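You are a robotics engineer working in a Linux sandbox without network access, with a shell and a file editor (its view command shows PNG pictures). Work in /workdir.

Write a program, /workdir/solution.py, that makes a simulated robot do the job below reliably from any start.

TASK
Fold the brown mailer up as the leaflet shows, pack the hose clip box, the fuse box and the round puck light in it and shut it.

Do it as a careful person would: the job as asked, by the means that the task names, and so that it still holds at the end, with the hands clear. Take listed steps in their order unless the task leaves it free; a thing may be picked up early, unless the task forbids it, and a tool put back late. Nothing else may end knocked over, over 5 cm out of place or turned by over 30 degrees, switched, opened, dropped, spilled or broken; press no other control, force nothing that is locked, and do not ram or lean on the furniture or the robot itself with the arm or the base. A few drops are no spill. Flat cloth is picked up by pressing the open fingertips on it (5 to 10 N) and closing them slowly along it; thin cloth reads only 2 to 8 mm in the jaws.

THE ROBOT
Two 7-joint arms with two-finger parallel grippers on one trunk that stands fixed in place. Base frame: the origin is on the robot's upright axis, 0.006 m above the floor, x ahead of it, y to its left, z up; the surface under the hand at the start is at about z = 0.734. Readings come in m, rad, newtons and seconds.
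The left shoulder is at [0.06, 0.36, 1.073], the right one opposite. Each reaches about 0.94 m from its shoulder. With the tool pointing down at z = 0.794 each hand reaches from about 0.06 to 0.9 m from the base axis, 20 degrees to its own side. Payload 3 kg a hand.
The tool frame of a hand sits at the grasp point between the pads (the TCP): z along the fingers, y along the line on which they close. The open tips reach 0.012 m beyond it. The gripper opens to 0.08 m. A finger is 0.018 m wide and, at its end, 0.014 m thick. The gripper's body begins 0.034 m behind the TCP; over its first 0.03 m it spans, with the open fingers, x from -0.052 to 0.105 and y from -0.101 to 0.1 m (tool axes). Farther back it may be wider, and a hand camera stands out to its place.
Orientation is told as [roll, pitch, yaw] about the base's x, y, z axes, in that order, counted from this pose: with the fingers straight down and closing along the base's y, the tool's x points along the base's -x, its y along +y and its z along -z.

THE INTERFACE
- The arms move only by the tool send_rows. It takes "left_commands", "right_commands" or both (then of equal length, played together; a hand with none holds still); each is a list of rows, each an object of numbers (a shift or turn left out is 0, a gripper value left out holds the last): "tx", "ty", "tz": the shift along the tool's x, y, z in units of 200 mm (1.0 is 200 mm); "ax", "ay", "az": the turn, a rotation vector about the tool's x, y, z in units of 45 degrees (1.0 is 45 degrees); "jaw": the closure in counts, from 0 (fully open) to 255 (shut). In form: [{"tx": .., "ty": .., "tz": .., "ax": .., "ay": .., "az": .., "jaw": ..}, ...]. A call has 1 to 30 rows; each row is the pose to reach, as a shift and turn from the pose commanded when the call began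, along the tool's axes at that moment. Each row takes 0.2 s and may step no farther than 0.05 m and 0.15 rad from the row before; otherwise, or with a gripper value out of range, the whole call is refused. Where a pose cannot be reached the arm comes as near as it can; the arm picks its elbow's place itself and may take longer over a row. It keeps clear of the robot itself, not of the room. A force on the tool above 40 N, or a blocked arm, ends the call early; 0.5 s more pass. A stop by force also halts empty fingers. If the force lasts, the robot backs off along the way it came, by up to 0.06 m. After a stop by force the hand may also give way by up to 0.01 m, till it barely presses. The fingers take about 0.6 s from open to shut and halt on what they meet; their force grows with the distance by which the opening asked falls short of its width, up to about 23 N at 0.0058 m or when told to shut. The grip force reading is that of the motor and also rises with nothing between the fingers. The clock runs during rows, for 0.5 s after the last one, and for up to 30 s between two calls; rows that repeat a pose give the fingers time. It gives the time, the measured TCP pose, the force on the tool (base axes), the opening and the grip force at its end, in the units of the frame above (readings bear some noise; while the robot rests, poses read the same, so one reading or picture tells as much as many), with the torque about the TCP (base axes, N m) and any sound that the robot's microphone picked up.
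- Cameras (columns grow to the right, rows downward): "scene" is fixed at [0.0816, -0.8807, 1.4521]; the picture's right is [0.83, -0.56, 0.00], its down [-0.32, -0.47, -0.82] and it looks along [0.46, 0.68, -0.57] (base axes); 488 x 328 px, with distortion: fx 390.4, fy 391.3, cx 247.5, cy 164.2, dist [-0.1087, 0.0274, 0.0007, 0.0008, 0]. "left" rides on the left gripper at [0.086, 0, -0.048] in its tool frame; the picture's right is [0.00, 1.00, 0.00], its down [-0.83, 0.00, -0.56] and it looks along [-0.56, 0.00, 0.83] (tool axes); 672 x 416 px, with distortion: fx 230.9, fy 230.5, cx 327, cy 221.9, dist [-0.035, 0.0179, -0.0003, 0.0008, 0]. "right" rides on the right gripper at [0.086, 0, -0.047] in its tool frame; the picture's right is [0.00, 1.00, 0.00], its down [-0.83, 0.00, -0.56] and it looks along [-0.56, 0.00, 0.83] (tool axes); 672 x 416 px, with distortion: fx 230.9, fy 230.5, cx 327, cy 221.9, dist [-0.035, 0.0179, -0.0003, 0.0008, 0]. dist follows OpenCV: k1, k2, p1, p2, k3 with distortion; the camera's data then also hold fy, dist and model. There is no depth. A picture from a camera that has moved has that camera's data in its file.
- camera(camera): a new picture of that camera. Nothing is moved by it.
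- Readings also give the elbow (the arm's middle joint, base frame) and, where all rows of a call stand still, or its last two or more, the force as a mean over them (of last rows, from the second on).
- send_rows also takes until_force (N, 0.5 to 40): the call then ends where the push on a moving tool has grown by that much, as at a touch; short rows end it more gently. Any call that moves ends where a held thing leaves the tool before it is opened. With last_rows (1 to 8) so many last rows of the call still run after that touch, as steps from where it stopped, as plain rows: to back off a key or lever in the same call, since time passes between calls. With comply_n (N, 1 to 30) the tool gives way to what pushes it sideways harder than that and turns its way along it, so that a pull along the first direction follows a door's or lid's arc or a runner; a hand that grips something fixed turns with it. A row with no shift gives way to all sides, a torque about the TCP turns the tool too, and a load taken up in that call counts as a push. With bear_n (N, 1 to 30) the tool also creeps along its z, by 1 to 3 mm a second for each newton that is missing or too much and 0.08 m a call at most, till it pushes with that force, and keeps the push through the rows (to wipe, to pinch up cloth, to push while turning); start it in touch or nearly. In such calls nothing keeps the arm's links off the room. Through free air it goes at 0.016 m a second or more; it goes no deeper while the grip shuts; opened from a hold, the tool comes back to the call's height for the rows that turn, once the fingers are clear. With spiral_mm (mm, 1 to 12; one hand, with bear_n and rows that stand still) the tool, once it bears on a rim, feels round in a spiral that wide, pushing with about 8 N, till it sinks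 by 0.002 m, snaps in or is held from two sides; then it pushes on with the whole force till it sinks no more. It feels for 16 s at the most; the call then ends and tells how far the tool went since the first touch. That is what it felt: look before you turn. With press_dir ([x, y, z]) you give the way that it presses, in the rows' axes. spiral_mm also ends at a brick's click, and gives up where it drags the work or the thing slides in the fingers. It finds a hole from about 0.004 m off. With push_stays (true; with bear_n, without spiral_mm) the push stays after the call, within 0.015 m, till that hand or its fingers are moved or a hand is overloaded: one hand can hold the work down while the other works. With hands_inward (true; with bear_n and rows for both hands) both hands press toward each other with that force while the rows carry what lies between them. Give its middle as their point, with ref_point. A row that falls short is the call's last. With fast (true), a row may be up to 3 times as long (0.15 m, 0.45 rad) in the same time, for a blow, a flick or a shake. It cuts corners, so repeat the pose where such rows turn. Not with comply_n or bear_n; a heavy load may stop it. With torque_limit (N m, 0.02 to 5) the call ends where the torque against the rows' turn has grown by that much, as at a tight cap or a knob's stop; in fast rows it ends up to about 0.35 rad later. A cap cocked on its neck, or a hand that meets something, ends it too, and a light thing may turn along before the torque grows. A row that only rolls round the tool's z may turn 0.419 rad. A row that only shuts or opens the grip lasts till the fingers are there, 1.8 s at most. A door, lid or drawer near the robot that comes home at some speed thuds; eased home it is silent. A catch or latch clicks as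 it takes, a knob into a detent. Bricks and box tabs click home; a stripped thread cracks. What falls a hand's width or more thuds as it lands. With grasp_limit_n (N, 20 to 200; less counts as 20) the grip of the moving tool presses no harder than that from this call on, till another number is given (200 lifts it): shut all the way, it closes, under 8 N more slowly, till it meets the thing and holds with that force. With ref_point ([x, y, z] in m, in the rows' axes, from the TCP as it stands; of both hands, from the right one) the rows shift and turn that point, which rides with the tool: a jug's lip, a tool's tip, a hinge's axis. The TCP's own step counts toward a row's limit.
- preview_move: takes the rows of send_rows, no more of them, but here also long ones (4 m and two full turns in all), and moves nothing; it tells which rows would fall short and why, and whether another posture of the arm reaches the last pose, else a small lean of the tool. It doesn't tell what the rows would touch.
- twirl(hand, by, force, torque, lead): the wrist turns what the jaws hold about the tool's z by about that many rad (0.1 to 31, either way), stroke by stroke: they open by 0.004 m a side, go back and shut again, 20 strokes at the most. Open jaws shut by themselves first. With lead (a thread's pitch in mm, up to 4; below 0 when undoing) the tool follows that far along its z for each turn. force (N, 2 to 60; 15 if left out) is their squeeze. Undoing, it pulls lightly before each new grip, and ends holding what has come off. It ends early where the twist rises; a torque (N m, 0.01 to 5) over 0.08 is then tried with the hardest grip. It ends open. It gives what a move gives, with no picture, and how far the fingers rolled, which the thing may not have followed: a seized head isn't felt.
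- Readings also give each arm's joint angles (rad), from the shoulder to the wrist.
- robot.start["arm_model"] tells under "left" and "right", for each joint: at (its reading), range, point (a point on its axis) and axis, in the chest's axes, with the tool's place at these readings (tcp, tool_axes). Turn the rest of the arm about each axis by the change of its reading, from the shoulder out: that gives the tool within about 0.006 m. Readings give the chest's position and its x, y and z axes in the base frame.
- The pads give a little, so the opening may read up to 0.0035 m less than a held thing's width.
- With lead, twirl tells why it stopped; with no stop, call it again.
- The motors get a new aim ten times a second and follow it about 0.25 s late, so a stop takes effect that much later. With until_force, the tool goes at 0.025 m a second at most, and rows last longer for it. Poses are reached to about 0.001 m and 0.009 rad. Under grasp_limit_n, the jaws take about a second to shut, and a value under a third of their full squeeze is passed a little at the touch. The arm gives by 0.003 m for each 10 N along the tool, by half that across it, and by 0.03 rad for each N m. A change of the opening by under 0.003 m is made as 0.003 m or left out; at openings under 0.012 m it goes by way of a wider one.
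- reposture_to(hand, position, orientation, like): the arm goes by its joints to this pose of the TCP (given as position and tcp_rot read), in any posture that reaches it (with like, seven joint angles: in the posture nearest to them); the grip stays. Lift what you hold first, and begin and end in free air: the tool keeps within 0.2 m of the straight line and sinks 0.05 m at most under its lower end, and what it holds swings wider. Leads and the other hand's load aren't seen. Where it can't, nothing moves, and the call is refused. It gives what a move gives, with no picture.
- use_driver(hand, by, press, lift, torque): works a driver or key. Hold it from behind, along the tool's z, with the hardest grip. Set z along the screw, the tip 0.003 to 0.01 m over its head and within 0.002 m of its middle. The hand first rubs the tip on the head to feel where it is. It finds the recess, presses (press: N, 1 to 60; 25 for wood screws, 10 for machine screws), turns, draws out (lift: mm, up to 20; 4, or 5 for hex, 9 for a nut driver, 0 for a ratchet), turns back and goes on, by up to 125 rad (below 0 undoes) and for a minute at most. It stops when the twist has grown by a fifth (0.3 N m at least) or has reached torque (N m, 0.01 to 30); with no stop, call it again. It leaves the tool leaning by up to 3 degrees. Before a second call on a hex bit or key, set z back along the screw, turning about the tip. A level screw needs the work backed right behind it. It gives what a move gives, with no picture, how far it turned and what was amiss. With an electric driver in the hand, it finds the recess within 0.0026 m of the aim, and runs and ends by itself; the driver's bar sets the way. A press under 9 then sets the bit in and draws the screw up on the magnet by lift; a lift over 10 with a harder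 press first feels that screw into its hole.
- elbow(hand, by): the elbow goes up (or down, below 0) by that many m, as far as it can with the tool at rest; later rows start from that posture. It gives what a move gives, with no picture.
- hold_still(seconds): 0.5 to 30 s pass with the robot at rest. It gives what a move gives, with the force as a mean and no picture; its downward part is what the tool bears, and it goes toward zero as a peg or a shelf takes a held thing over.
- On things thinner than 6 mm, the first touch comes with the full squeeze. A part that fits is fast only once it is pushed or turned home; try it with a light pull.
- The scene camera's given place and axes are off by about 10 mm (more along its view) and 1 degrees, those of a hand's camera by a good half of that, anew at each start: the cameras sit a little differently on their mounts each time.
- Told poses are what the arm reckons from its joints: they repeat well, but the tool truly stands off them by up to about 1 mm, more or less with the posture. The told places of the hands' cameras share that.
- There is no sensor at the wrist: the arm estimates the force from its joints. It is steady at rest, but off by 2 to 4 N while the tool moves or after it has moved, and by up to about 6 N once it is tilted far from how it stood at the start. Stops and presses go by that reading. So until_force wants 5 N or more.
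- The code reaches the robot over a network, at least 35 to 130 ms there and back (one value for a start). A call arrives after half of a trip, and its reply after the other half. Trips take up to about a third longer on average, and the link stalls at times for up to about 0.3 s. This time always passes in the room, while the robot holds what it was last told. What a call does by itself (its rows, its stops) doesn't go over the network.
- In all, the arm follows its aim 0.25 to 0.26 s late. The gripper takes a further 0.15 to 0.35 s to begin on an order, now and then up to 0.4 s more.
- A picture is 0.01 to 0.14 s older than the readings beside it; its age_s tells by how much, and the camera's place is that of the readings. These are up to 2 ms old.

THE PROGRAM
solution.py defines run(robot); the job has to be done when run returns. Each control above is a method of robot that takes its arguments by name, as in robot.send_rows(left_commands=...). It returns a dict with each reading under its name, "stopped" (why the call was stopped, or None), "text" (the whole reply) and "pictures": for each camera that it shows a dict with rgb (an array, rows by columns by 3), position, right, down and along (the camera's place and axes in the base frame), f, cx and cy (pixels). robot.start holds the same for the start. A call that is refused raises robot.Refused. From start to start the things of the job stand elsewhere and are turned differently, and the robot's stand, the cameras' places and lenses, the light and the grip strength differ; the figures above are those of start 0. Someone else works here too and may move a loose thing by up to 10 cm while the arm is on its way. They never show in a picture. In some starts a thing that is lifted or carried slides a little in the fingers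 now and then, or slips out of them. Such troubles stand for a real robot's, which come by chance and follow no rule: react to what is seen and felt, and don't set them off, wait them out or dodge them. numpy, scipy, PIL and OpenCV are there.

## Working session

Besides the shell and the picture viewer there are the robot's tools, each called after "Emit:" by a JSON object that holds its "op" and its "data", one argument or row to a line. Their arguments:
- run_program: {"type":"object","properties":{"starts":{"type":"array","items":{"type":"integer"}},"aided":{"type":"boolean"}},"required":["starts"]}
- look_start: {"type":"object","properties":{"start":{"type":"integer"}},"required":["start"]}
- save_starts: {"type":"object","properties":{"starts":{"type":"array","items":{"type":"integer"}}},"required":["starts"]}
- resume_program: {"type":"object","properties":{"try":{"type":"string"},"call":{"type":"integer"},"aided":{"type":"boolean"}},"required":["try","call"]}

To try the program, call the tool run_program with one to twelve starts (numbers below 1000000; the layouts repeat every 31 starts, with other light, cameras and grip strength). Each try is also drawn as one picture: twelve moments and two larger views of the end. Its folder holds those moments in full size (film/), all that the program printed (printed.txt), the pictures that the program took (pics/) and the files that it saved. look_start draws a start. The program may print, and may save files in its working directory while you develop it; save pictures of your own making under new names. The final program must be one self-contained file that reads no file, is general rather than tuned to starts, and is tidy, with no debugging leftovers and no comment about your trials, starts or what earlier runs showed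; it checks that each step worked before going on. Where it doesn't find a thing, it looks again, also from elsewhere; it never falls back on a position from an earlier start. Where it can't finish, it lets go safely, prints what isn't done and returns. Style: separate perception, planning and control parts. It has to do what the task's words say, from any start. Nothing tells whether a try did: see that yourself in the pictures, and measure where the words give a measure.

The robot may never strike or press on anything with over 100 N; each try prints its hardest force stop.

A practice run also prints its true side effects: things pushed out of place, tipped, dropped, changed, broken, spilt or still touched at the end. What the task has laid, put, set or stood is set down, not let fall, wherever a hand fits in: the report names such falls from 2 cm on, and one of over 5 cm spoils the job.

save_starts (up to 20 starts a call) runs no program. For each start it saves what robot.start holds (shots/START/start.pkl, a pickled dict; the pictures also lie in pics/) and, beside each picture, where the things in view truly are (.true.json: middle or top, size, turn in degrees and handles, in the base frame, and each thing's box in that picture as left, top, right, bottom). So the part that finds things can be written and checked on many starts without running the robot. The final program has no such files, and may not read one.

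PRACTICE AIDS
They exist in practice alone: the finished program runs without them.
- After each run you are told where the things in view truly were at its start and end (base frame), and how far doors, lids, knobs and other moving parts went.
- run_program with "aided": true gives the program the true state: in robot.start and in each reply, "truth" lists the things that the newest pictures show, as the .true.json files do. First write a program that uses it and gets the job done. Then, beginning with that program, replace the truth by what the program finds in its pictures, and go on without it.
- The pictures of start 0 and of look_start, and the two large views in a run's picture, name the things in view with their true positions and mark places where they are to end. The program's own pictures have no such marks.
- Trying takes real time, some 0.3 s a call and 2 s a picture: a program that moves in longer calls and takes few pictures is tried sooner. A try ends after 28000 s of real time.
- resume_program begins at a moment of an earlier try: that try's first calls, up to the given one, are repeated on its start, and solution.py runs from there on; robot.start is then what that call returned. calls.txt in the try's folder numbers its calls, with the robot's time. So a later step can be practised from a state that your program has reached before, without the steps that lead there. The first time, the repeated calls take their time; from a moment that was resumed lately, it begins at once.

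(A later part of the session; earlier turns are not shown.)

View /workdir/pics/a.png

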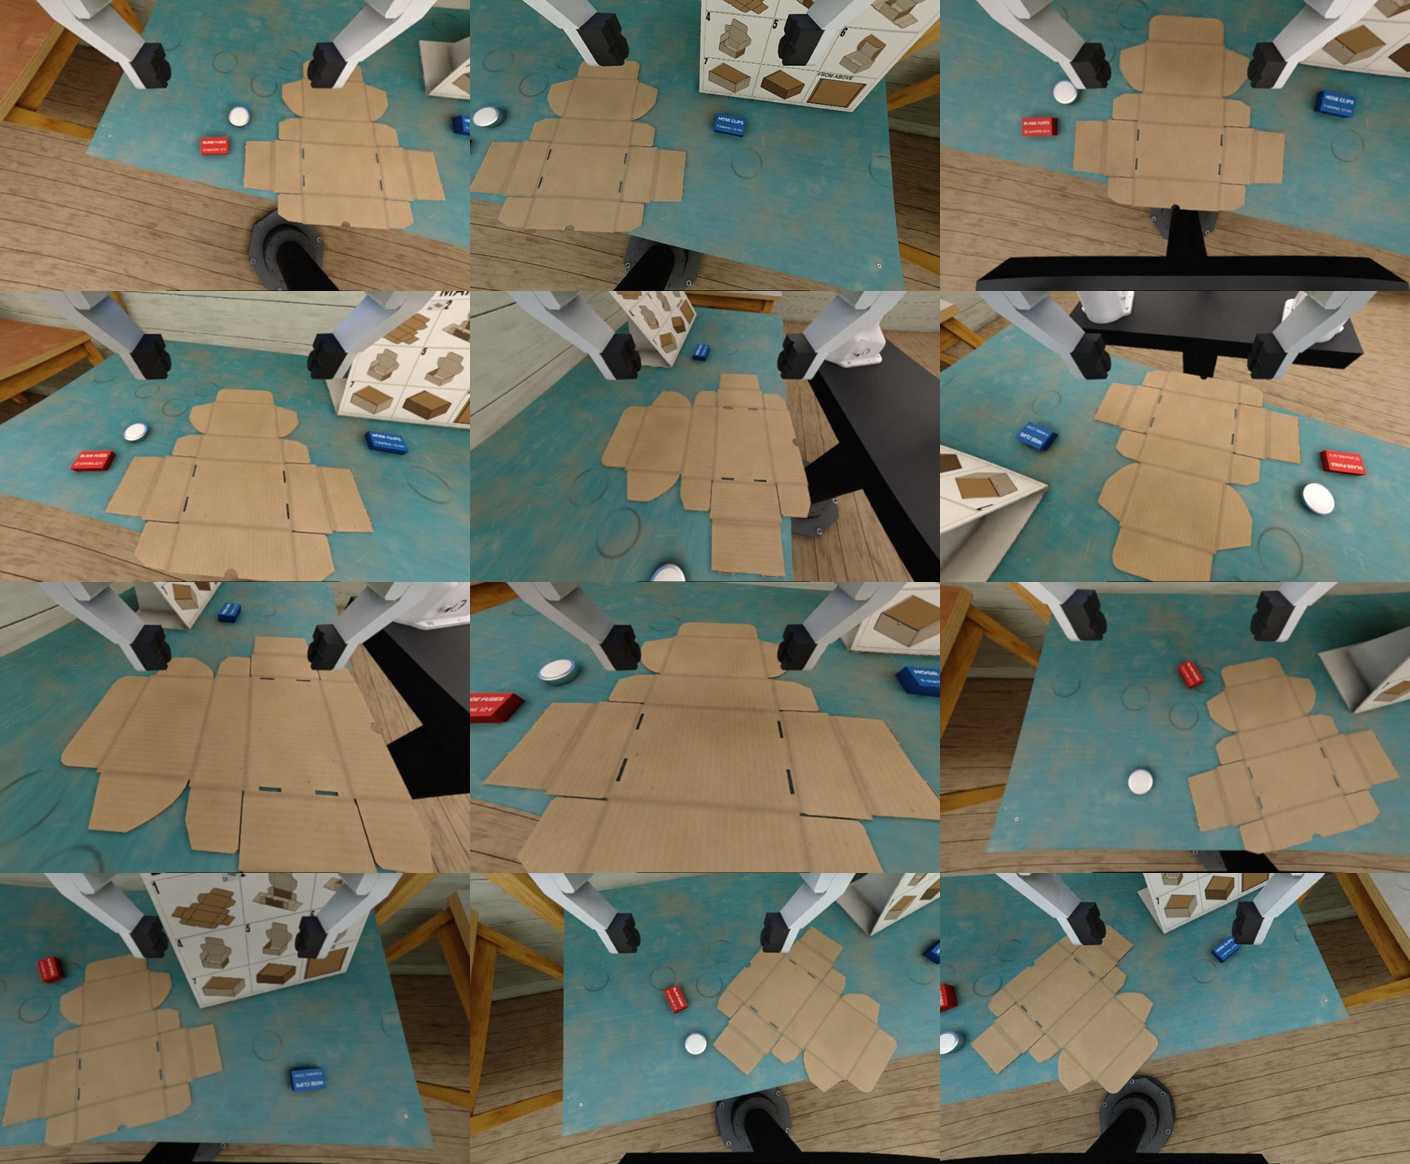

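```bash
cd /workdir && ls && cat mk.sh last.sh && cat dev/base1.py
```

```text
dev
last.sh
mk.sh
pics
runs
shots
solution.py
start0
summ.py
#!/bin/bash
cd /workdir; cat > dev/job.py; cat dev/base1.py dev/skills.py dev/job.py > solution.py; python3 dev/dry.py "$@"
#!/bin/bash
# print out.txt of the newest run
d=$(ls -d /workdir/runs/* | sort -V | tail -1); echo $d; tail -n ${1:-100} $d/out.txt | cut -c1-${2:-260}; tail -n 8 $d/printed.txt
import math, time, pickle
import numpy as np
import cv2
from scipy.spatial.transform import Rotation as Rot
_LOG=open('out.txt','w')
def print(*a):
    _LOG.write(' '.join(map(str,a))+'\n'); _LOG.flush()
np.set_printoptions(precision=1,suppress=True,linewidth=200)
R0 = np.diag([-1.0, 1.0, -1.0])
def rpy2R(r): return Rot.from_euler('xyz', r).as_matrix() @ R0
def R2rpy(R): return Rot.from_matrix(R @ R0.T).as_euler('xyz')
def rot(ax,deg): return Rot.from_euler(ax,deg,degrees=True).as_matrix()
def att(yaw=0,tu=0,tv=0):
    """yaw of the hand, then fingers leaning toward +u by tu and toward +v by tv degrees"""
    return Rot.from_rotvec(np.radians([tv,-tu,0])).as_matrix()@rot('z',yaw)@R0
def counts(gap): return float(np.clip(255*(1-gap/80),0,255))
H={'L':'left','R':'right'}
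SH={'front wall':'F','back wall':'B','lid':'lid','tuck flap':'tuck'}
for s in ('left','right'):
    for a,b in {'front ear':'fe','back ear':'be','outer wall':'o','wall top':'t','inner wall':'i','lid wing':'w'}.items(): SH[s+' '+a]=s[0].upper()+b
DRY=False
class Abort(Exception): pass
class Bot:
    """poses in mm in the work frame"""
    def __init__(s, robot):
        s.r=robot; s.last=robot.start; s.O=np.zeros(3); s.Q=np.eye(3); s.n=0; s.log=[]
        s.cmdw={h:s.measw(h) for h in 'LR'}; s.truth={}; s.note(robot.start); s.quiet=False
    def note(s,r):
        s.truth={t['name']:t for t in r.get('truth',[])}
    def frame(s):
        m=s.truth['brown mailer']; s.O=np.array([*m['centre'][:2],m['foot_top_z'][0]]); s.Q=rot('z',m['yaw']+90)
        P=[(0,0)]; X=[m['centre'][:2]]
        for n,t in s.truth.items():
            if 'now' not in t: continue
            k=SH[n[13:]]
            for q in [t['pivot'],t['centre']]:
                l=s.Q.T@(np.array(q)-s.O)
                if k in ('F','B','lid','tuck'): P.append((l[0],0)); X.append(q[:2])
                elif k[1:] in ('o','t','i'): P.append((0,l[1])); X.append(q[:2])
        P=np.array(P); X=np.array(X); a=P-P.mean(0); c=X-X.mean(0)
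        s.Q=rot('z',math.degrees(math.atan2((a[:,0]*c[:,1]-a[:,1]*c[:,0]).sum(),(a*c).sum()))); s.O[:2]=X.mean(0)-s.Q[:2,:2]@P.mean(0)
    def measw(s,h): return np.array(s.last[H[h]+'_position']), rpy2R(s.last[H[h]+'_tcp_rot'])
    def loc(s,pR): return s.Q.T@(pR[0]-s.O)*1000, s.Q.T@pR[1]
    def wor(s,p,R): return s.O+s.Q@np.array(p,float)/1000, s.Q@R
    def meas(s,h): return s.loc(s.measw(h))
    def cmd(s,h): return s.loc(s.cmdw[h])
    def force(s,h): return s.Q.T@np.array(s.last.get(H[h]+'_mean force',s.last[H[h]+'_wrist_force']))
    def sync(s,hs='LR'):
        for h in hs: s.cmdw[h]=s.measw(h)
    def angles(s): return {SH[n[13:]]:t['now'] for n,t in s.truth.items() if 'now' in t}
    def show(s,tag='',hs='LR'):
        o=f'[{s.n}] {tag}'
        for h in hs:
            o+=' %s(%.0f %.0f %.1f) F(%.0f %.0f %.0f) g%.1f'%(h,*s.meas(h)[0],*s.force(h),s.last[H[h]+"_finger_gap"]*1000)
        m=s.truth.get('brown mailer')
        if m:
            p=s.Q.T@(np.array(m['centre'])-s.O)*1000; yw=(m['yaw']+90-math.degrees(math.atan2(s.Q[1,0],s.Q[0,0]))+180)%360-180
            o+=f' |M {p[0]:.0f} {p[1]:.0f} {p[2]:.0f} y{yw:.0f} t{m["tilt"]}|'
        o+=' '+' '.join(f'{k}={v:.{1 if k[1:] in ("o","t","i") else 0}f}' for k,v in sorted(s.angles().items()) if abs(v)>0.9)
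        ex=[l for l in s.last['text'].split('\n') if not l.startswith(('t:','left_','right_','chest','left joints','right joints','stops so far'))]
        print(o,*[e.replace('the force on the tool changed by as much as was asked; the commanded pose now lies on the row\'s line, as far along as the tool got','TOUCH') for e in ex])
    def pic(s,c):
        r=s.r.camera(camera=H.get(c,c)); s.n+=1; s.note(r); return r['pictures'][H.get(c,c)]
    def took(s,r,tag,hs):
        s.last=r; s.n+=1; s.note(r)
        s.log.append({'n':s.n,'tag':tag,**{k:v for k,v in r.items() if k!='pictures'}})
        if not s.quiet or r['stopped']: s.show(tag,hs)
    def wait(s,t,tag='wait'):
        s.took(s.r.hold_still(seconds=t),tag,'LR')
    def go(s, tag='', step=40, rstep=0.13, rest=0, opts={}, **T):
        """T: hand -> list of waypoints (p, R or None, gap or None); lists of two hands go leg by leg together"""
        T={h:(w if isinstance(w,list) else [w]) for h,w in T.items()}
        P={h:[] for h in T}; cur={h:s.cmd(h) for h in T}
        for k in range(max(map(len,T.values()))):
            n=1; seg={}
            for h,W in T.items():
                w=tuple(W[min(k,len(W)-1)])+(None,None)
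                p=cur[h][0] if w[0] is None else np.array(w[0],float); R=cur[h][1] if w[1] is None else w[1]
                rv=Rot.from_matrix(cur[h][1].T@R).as_rotvec(); seg[h]=(p,R,rv,w[2])
                n=max(n,math.ceil(np.linalg.norm(p-cur[h][0])/step),math.ceil(np.linalg.norm(rv)/rstep))
            for h,(p,R,rv,g) in seg.items():
                p0,Rc=cur[h]
                P[h]+=[(*s.wor(p0+(p-p0)*i/n, Rc@Rot.from_rotvec(rv*i/n).as_matrix()),g) for i in range(1,n+1)]
                cur[h]=(p,R)
        for h in P: P[h]+=[P[h][-1]]*rest
        n=len(P[h])
        for a in range(0,n,30):
            kw={}
            for h in P:
                p0,Rc=s.cmdw[h]; rows=[]
                for p,R,g in P[h][a:a+30]:
                    t=Rc.T@(p-p0)/0.2; w=Rot.from_matrix(Rc.T@R).as_rotvec()/(math.pi/4)
                    row=dict(zip(['tx','ty','tz','ax','ay','az'],map(float,[*t,*w])))
                    if g is not None: row['jaw']=counts(g)
                    rows.append(row)
                kw[H[h]+'_commands']=rows
                s.cmdw[h]=P[h][a:a+30][-1][:2]
            s.took(s.r.send_rows(**kw,**opts),tag,''.join(P))
            far=[h for h in P if np.linalg.norm(s.meas(h)[0]-s.cmd(h)[0])>16]
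            if s.last['stopped'] or far:
                s.sync(P if s.last['stopped'] else far)
                if ('until_force' not in opts and 'held thing' not in s.last['text']) or 'passed its limit' in s.last['text']: raise Abort()
                return False
        return True
    def save(s): pickle.dump((s.O,s.Q,s.log),open('log.pkl','wb'))
```

```bash
cd /workdir && cat dev/skills.py
```

```text
def A(*a): return np.array(a,float)
def cs(a): return math.cos(math.radians(a)), math.sin(math.radians(a))
def at(point,R,corner): return np.array(point,float)-R@np.array(corner,float)
def press(b,h,n,rows=10):
    b.go('bear',**{h:(None,)},rest=rows,opts=dict(bear_n=n,push_stays=True)); b.sync(h)
def touch(b,h,d,f=5,step=0.7):
    return not b.go('touch',**{h:(b.cmd(h)[0]+d,)},step=step,opts=dict(until_force=f))
def lift(b,h,dz=30):
    b.go('lift',**{h:(b.cmd(h)[0]+[0,0,dz],)},step=15); b.sync(h)
def need(b,k,lo,hi=999):
    v=b.angles().get(k)
    if not DRY and v is not None and not lo<=v<=hi: print('need',k,v); raise Abort()
def run(robot):
    b=Bot(robot); b.n=globals().get('N0',0)
    if 'brown mailer' not in b.truth: b.pic('scene')
    b.frame()
    try: job(b)
    except Abort: print('ABORT')
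    finally: b.save()
def side_pt(o,t,i,d,off=1.5):
    """(v,z) of the point d along the inner wall, on its outer surface"""
    p=A(103.4,1.5)+67.9*A(*cs(o))+6.7*A(*cs(o+t))+d*A(*cs(o+t+i)); return p+off*A(*cs(o+t+i-90))
def chain(B,lid,tuck,d):
    """(u,z) of the point d along back wall, lid and tuck, on the outer face"""
    p=A(64,1.5); a=0
    for L,t in ((68,B),(124.7,lid),(999,tuck)):
        a+=t; k=min(d,L); p=p+k*A(*cs(a)); d-=k
        if d<=0: break
    return p+1.5*A(*cs(a-90))
def fold_front(b,top=148):
    Rh=att(180,-20); Rp=att(-90); c=(0,54*np.sign(Rp[0,1]),12)
    b.quiet=True
    b.go('pre',L=([-150,160,200],att(-45),80),R=([60,-200,200],att(90),80))
    b.go('pre',L=[([-195,-20,120],Rp),([-195,-20,18],)],R=[([32,-68,120],Rh),([32,-68,21],)])
    press(b,'R',20)
    touch(b,'L',[0,0,-10])
    z0=b.z0=b.meas('L')[0][2]-12
    def P(a,r,v=-20,dz=0): return (at([-64-r*cs(a)[0],v,z0+r*cs(a)[1]+dz],Rp,c),)
    b.go('in',L=P(0,67.5),step=2)
    b.go('in',L=P(0,61.5),step=1)
    b.go('arc',L=[P(a,61.5+a/25) for a in range(3,46,3)],step=4); need(b,'F',30)
    b.go('rel',L=P(40,80),step=5)
    v=92
    b.go('re',L=[P(8,80,v),P(15,67,v,-15)])
    b.quiet=False
    b.go('push',L=[P(a,67,v,-15) for a in range(20,91,10)]+[P(a,54,v,2) for a in np.linspace(100,top,6)],step=12)
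    b.wait(6)
    b.go('rel',L=[P(a,58,v,2) for a in range(140,89,-10)]+[([-150,v,72],),([-150,v+40,130],)],step=15)
def pressdown(b,h,n,rows=10):
    b.go('bear',**{h:(None,)},rest=rows,opts=dict(bear_n=n,push_stays=True,press_dir=[float(x) for x in b.cmd(h)[1].T@[0,0,-1]])); b.sync(h)
def front_ear(e,z=42):
    r=np.interp(e,[0,90,90.1,130],[46,55,38,48]); R=att(0)
    return (A(-64+r*cs(e)[1]-1.5*cs(e)[0]+(-9 if e<=90 else 9),100+r*cs(e)[0]+1.5*cs(e)[1]+14,z+12),R,0)
def back_ear(e,B=86):
    r=np.interp(e,[90,100],[48,42]); z=np.interp(e,[0,45,90,100],[30,32,40,44]); R=rot('z',np.clip(e,0,90))@att(-90,0,-28)
    p=A(64+z*math.tan(math.radians(90-B))-r*cs(e)[1]+1.5*cs(e)[0],100+r*cs(e)[0]+1.5*cs(e)[1],z)
    return (at(p,R,(-9 if e>90 else 0,-54,12)),R,80)
def carry(b,h,x,y,yaw=0):
    p,R=b.cmd(h); b.O=A(x,y,b.O[2]); b.Q=rot('z',yaw); b.go('carry',**{h:(p,R)},step=10,rstep=.05)
def back_ear(e,B=86,g=26):
    E=[0,20,40,55,70,90,110,150]; f=lambda *y:np.interp(e,E,y)
    yaw=f(-90,-85,-70,-50,-28,-5,0,0); R=att(yaw,f(0,0,0,3,6,10,13,20),f(-25,-25,-22,-18,-12,-8,-8,-8)); r=f(46,46,48,48,48,46,46,48); z=f(22,22,28,34,36,36,36,36)
    p=A(64+z*math.tan(math.radians(90-B))-r*cs(e)[1]+1.5*cs(e)[0],100+r*cs(e)[0]+1.5*cs(e)[1],z)
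    return (at(p,R,(-9,g/2,12)),R,g)
def back_ear(e,B=86,g=26):
    E=[-10,20,40,55,70,90,110,145]; f=lambda *y:np.interp(e,E,y)
    yaw=f(-96,-85,-70,-50,-28,-5,0,0); R=att(yaw,f(0,0,0,2,4,7,11,17),f(-25,-25,-22,-18,-12,-8,-6,-6)); r=f(46,46,46,46,44,42,42,43); z=f(22,22,28,34,42,48,49,49)
    p=A(64+z*math.tan(math.radians(90-B))-r*cs(e)[1]+1.5*cs(e)[0],100+r*cs(e)[0]+1.5*cs(e)[1],z)
    g=np.interp(e,[0,40],[64,26])
    return (at(p,R,(-9,g/2,12)),R,g)
M=np.diag([1.,-1,1])
class Side:
    def __init__(s,b,sign): s.b=b; s.s=sign; s.h='L' if sign>0 else 'R'
    def m(s,w):
        w=tuple(w)+(None,None)
        if s.s>0: return w[:3]
        return (None if w[0] is None else M@A(*w[0]),None if w[1] is None else M@w[1]@M,w[2])
    def go(s,tag,W,**k): return s.b.go(tag,**{s.h:[s.m(w) for w in (W if isinstance(W,list) else [W])]},**k)
    def jaw(s,g,rest=4): return s.go('jaw%.1f'%g,(None,None,g),rest=rest)
    def bear(s,n,rows): s.go('bear',(None,),rest=rows,opts=dict(bear_n=n)); s.b.sync(s.h)
def back_ear(e,B=86):
    E=[-10,20,40,55,70,90,110,150]; f=lambda *y:np.interp(e,E,y)
    R=att(f(-96,-85,-70,-50,-28,-5,0,0),max(0,f(0,0,0,2,4,7,11,18)-(87-B)*.8),f(-25,-25,-22,-18,-12,-8,-6,-6)); r=f(46,46,46,46,44,42,42,43); h=f(21,21,27,33,41,46,47,47)
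    g=np.interp(e,[0,40],[64,26]); n=r*cs(e)[1]-1.5*cs(e)[0]
    p=A(64+h*cs(B)[0]-n*cs(B)[1],100+r*cs(e)[0]+1.5*cs(e)[1],1.5+h*cs(B)[1]+n*cs(B)[0])
    return (at(p,R,(-9,g/2,12)),R,g)
def hold_front(b,sign):
    S=Side(b,sign); Rh=att(-90,0,-15)
    S.go('hold',[([-66,95,125],Rh,40),([-65,78,54],)]); S.jaw(0)
def ears(b,sign,loose):
    S=Side(b,sign); Bf=lambda e:np.interp(e,[0,90,150],[84,76,66]) if loose else 88
    w=back_ear(-19,Bf(0))
    S.go('tobe',[(w[0]+[-40,90,90],w[1],w[2]),(w[0]+[0,50,0],),w])
    S.go('be',[back_ear(e,Bf(e)) for e in range(-10,151,10)],step=12,rstep=.149)
    b.wait(5)
    S.go('rel',[back_ear(e,Bf(150)) for e in (130,110,90,80)],step=15)
    lift(b,S.h,40)
    w=front_ear(-25)
    S.go('tofe',[([-20,130,110],att(0),0),(w[0]+[0,0,50],),w])
    S.go('fe',[front_ear(e) for e in [*range(-20,91,10),*range(92,153,10)]],step=12)
    b.wait(5)
    S.go('rel',[front_ear(e) for e in (140,120,100,92,90,75)],step=15)
def roll(b,sign):
    S=Side(b,sign); Rp=att(0); g=56; c=(0,-(g/2+14),12); u=-31; z0=0
    def W(p): return (at([u,p[0],z0+max(p[1],0)],Rp,c),Rp,g)
    def E(a,r,d=0): return W(A(175+r*cs(a)[0],r*cs(a)[1]-d))
    S.go('pre',[W((259,40)),W((259,5))])
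    touch(b,S.h,[0,0,-10]); z0=b.meas(S.h)[0][2]-12
    S.go('in',E(0,67),step=1.5)
    S.go('arc',[E(a,67+a/25) for a in range(3,49,3)],step=4); need(b,S.h+'i',10)
    S.go('rel',[W((240,42)),W((254,25)),W((254,1))],step=12)
    S.go('i',[E(a,69,8) for a in range(8,71,6)],step=8)
    u=-12
    S.go('i',[W(side_pt(0,8,i,d)) for i,d in ((70,60),(78,54),(86,47))],step=6); need(b,S.h+'i',60)
    S.go('o',[W(side_pt(o,9,84,47)) for o in range(5,46,8)],step=12)
    S.go('o',[W(side_pt(o,9,84,47)) for o in range(50,91,8)],step=12)
    S.go('down',[W(side_pt(90,10,i,d)) for i,d in ((95,49),(105,52),(115,55),(124,57))],step=8)
    S.go('pinch',[([u,105-gg/2,z0+43],None,gg) for gg in (44,38,32,26,20,14)],rest=3)
    S.go('open',([u,99,z0+42],None,38),rest=3); S.bear(27,20); lift(b,S.h,13)
    S.go('pinch',[([u,min(100,105-gg/2),z0+42],None,gg) for gg in (26,18,12,0)],rest=3)
    for gg in (9.6,10.2,9):
        S.jaw(gg,5); S.bear(22,12)
        if 'click' in b.last['text']: break
    S.jaw(34); S.bear(26,12); lift(b,S.h,80)
def release(b,h,g=40,up=70):
    b.go('open',**{h:(b.cmd(h)[0]+[0,0,9],None,g)},rest=3); lift(b,h,up)
def pack(b,h,name,v,lean,w):
    t=b.truth[name]; p=b.Q.T@(A(*t['centre'])-b.O)*1000
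    yaw=0 if 'puck' in name else (t['yaw']-math.degrees(math.atan2(b.Q[1,0],b.Q[0,0]))+(130 if h=='L' else 50))%180-(130 if h=='L' else 50)
    d=10 if lean else 11
    b.go('over',**{h:[([p[0],p[1],130],att(yaw),80),([p[0],p[1],12+d],)]})
    b.go('grip',**{h:(None,None,0)},opts=dict(grasp_limit_n=20))
    R=att(0,0,lean); z=3+d*cs(lean)[0]+w/2*abs(cs(lean)[1])+1 if lean else 27.5
    q=at([-2,v,z],R,(0,0,12))
    b.go("carry",**{h:[([p[0],p[1],60],),([-10,np.sign(p[1])*280,115],att(0)),([q[0],q[1]*.9,115],R)]},step=25)
    b.go('lower',**{h:(q,)},step=10)
    b.go('open',**{h:(q-[0,2*np.sign(lean),0],None,w+7)},rest=3)
    b.go('up',**{h:([q[0],q[1]*.9,130],att(0))},step=15)
    t=b.truth.get(name); print(name,t and (b.Q.T@(A(*t['centre'])-b.O)*1000,t['yaw'],t['tilt']))
def wing(e):
    E=[-10,20,40,55,70,90,110,135,162]; f=lambda *y:np.interp(e,E,y)
    B=f(89,89,89,89,88,87,85,83,82)
    R=att(f(-96,-85,-70,-50,-28,-5,0,0,0),f(0,0,0,2,5,9,13,19,28),f(-28,-28,-26,-22,-15,-8,-6,-6,-6)); r=f(46,46,46,46,44,44,44,44,45); h=f(76,76,80,86,90,90,88,84,80)
    g=np.interp(e,[0,40],[40,26]); n=r*cs(e)[1]-1.5*cs(e)[0]
    p=A(65+h*cs(B)[0]-n*cs(B)[1],92+r*cs(e)[0]+1.5*cs(e)[1],69.5+h*cs(B)[1]+n*cs(B)[0])
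    return (at(p,R,(-9,g/2,12)),R,g)
def wing(e):
    E=[-10,20,40,55,70,90,110,135,162]; f=lambda *y:np.interp(e,E,y)
    R=att(f(-96,-85,-70,-50,-28,-5,0,0,0),f(0,0,0,2,5,8,13,19,30),f(-28,-28,-26,-22,-15,-8,-6,-6,-6)); r=f(48,48,48,48,48,48,48,48,49); h=f(76,76,80,84,86,86,84,80,76)
    g=np.interp(e,[0,40],[40,24]); n=r*cs(e)[1]-1.5*cs(e)[0]; B=89
    p=A(65+h*cs(B)[0]-n*cs(B)[1],92+r*cs(e)[0]+1.5*cs(e)[1],69.5+h*cs(B)[1]+n*cs(B)[0])
    return (at(p,R,(-9,g/2,12)),R,g)
def hold_tuck(b,sign):
    S=Side(b,sign); Rh=att(-90,0,-15)
    S.go('hold',[([20,240,290],Rh,60),([55,75,290],),([55,58,233],),([68,58,233],None,30)]); S.jaw(0)
def fold_wing(b,sign,top=160):
    S=Side(b,sign); w=wing(-19)
    S.go('tow',[(w[0]+[-20,90,60],w[1],w[2]),(w[0]+[0,50,20],),w])
    for E in ([-10,0,10,20,30],range(40,91,10),np.linspace(100,top,7)): S.go('w',[wing(e) for e in E],step=12,rstep=.149)
    b.wait(5)
    S.go('rel',[wing(e) for e in (140,120,100,90,80)],step=15)
    S.go('out',(wing(80)[0]+[-45,0,20],)); S.go('out',([-40,250,220],))
def hold_tuck(b,sign):
    S=Side(b,sign); Rh=att(-90,0,-28)
    S.go('hold',[([20,240,270],Rh,60),([55,130,250],),([55,73,226],),([68,73,226],None,30)]); S.jaw(0)
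def fold_tuck(b,v=15):
    def P(t,dz=0):
        R=att(-90,max(0,t-85)); p=chain(89.5,0,t,255); s=np.sign(R[0,1])
        return (at([p[0],v,p[1]+dz],R,(0,-31*s,-34)),R,80)
    b.go('over',L=[P(18,55),P(18,3)],step=25)
    b.go('tuck',L=[P(t) for t in range(20,41,4)],step=4)
    b.go('tuck',L=[P(t) for t in range(45,106,10)],step=10)
    b.go('up',L=[P(t) for t in range(95,44,-10)]+[P(50,60)],step=15)
def tip_on_tuck(l,t,v=15,r=35,lean=-10,g=80,dz=0):
    R=att(-90,lean); s=np.sign(R[0,1]); k=14 if l+t-lean<90 else 0; p=chain(89.5,l,t,192.7+r+k)
    return (at([p[0],v,p[1]+dz],R,(0,-(g/2+k)*s,12)),R,g)
def vdie(l,t,v=15,r1=35,r2=42):
    p=chain(89.5,l,t,192.7+r1); q=chain(89.5,l,t,192.7-r2); d=q-p; R=att(-90,math.degrees(math.atan2(d[1],d[0]))); m=(p+q)/2
    return (at([m[0],v,m[1]],R,(0,0,12)),R,float(np.hypot(*d)))
def stop_pose(u,z=32,v=-48):
    R=att(180,-30); return (at([u,v,z],R,(-9,0,12)),R,80)
def stop_pose(u,z=45,v=0):
    R=att(180,-38); return (at([u,v,z],R,(-9,0,12)),R,80)
def palm(t,dz=0,v=0):
    R=att(-90,max(0,t-85)); p=chain(89.5,0,t,255); s=np.sign(R[0,1])
    return (at([p[0],v,p[1]+dz],R,(0,-29*s,-34)),R,80)
def fold_tuck(b):
    b.go('over',R=[palm(12,55),palm(12,3)],step=25)
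    b.go('tuck',R=[palm(t) for t in range(16,41,4)],step=4)
    b.go('tuck',R=[palm(t) for t in range(45,106,10)],step=10)
    b.go('up',R=[palm(t) for t in range(95,44,-10)]+[palm(50,60)],step=15)
def on_lid(l,lean,g,r2=38,v=0):
    R=att(-90,lean); p=chain(89.5,l,0,192.7-r2); return (at([p[0],v,p[1]],R,(0,g/2*np.sign(R[0,1]),12)),R,g)
```

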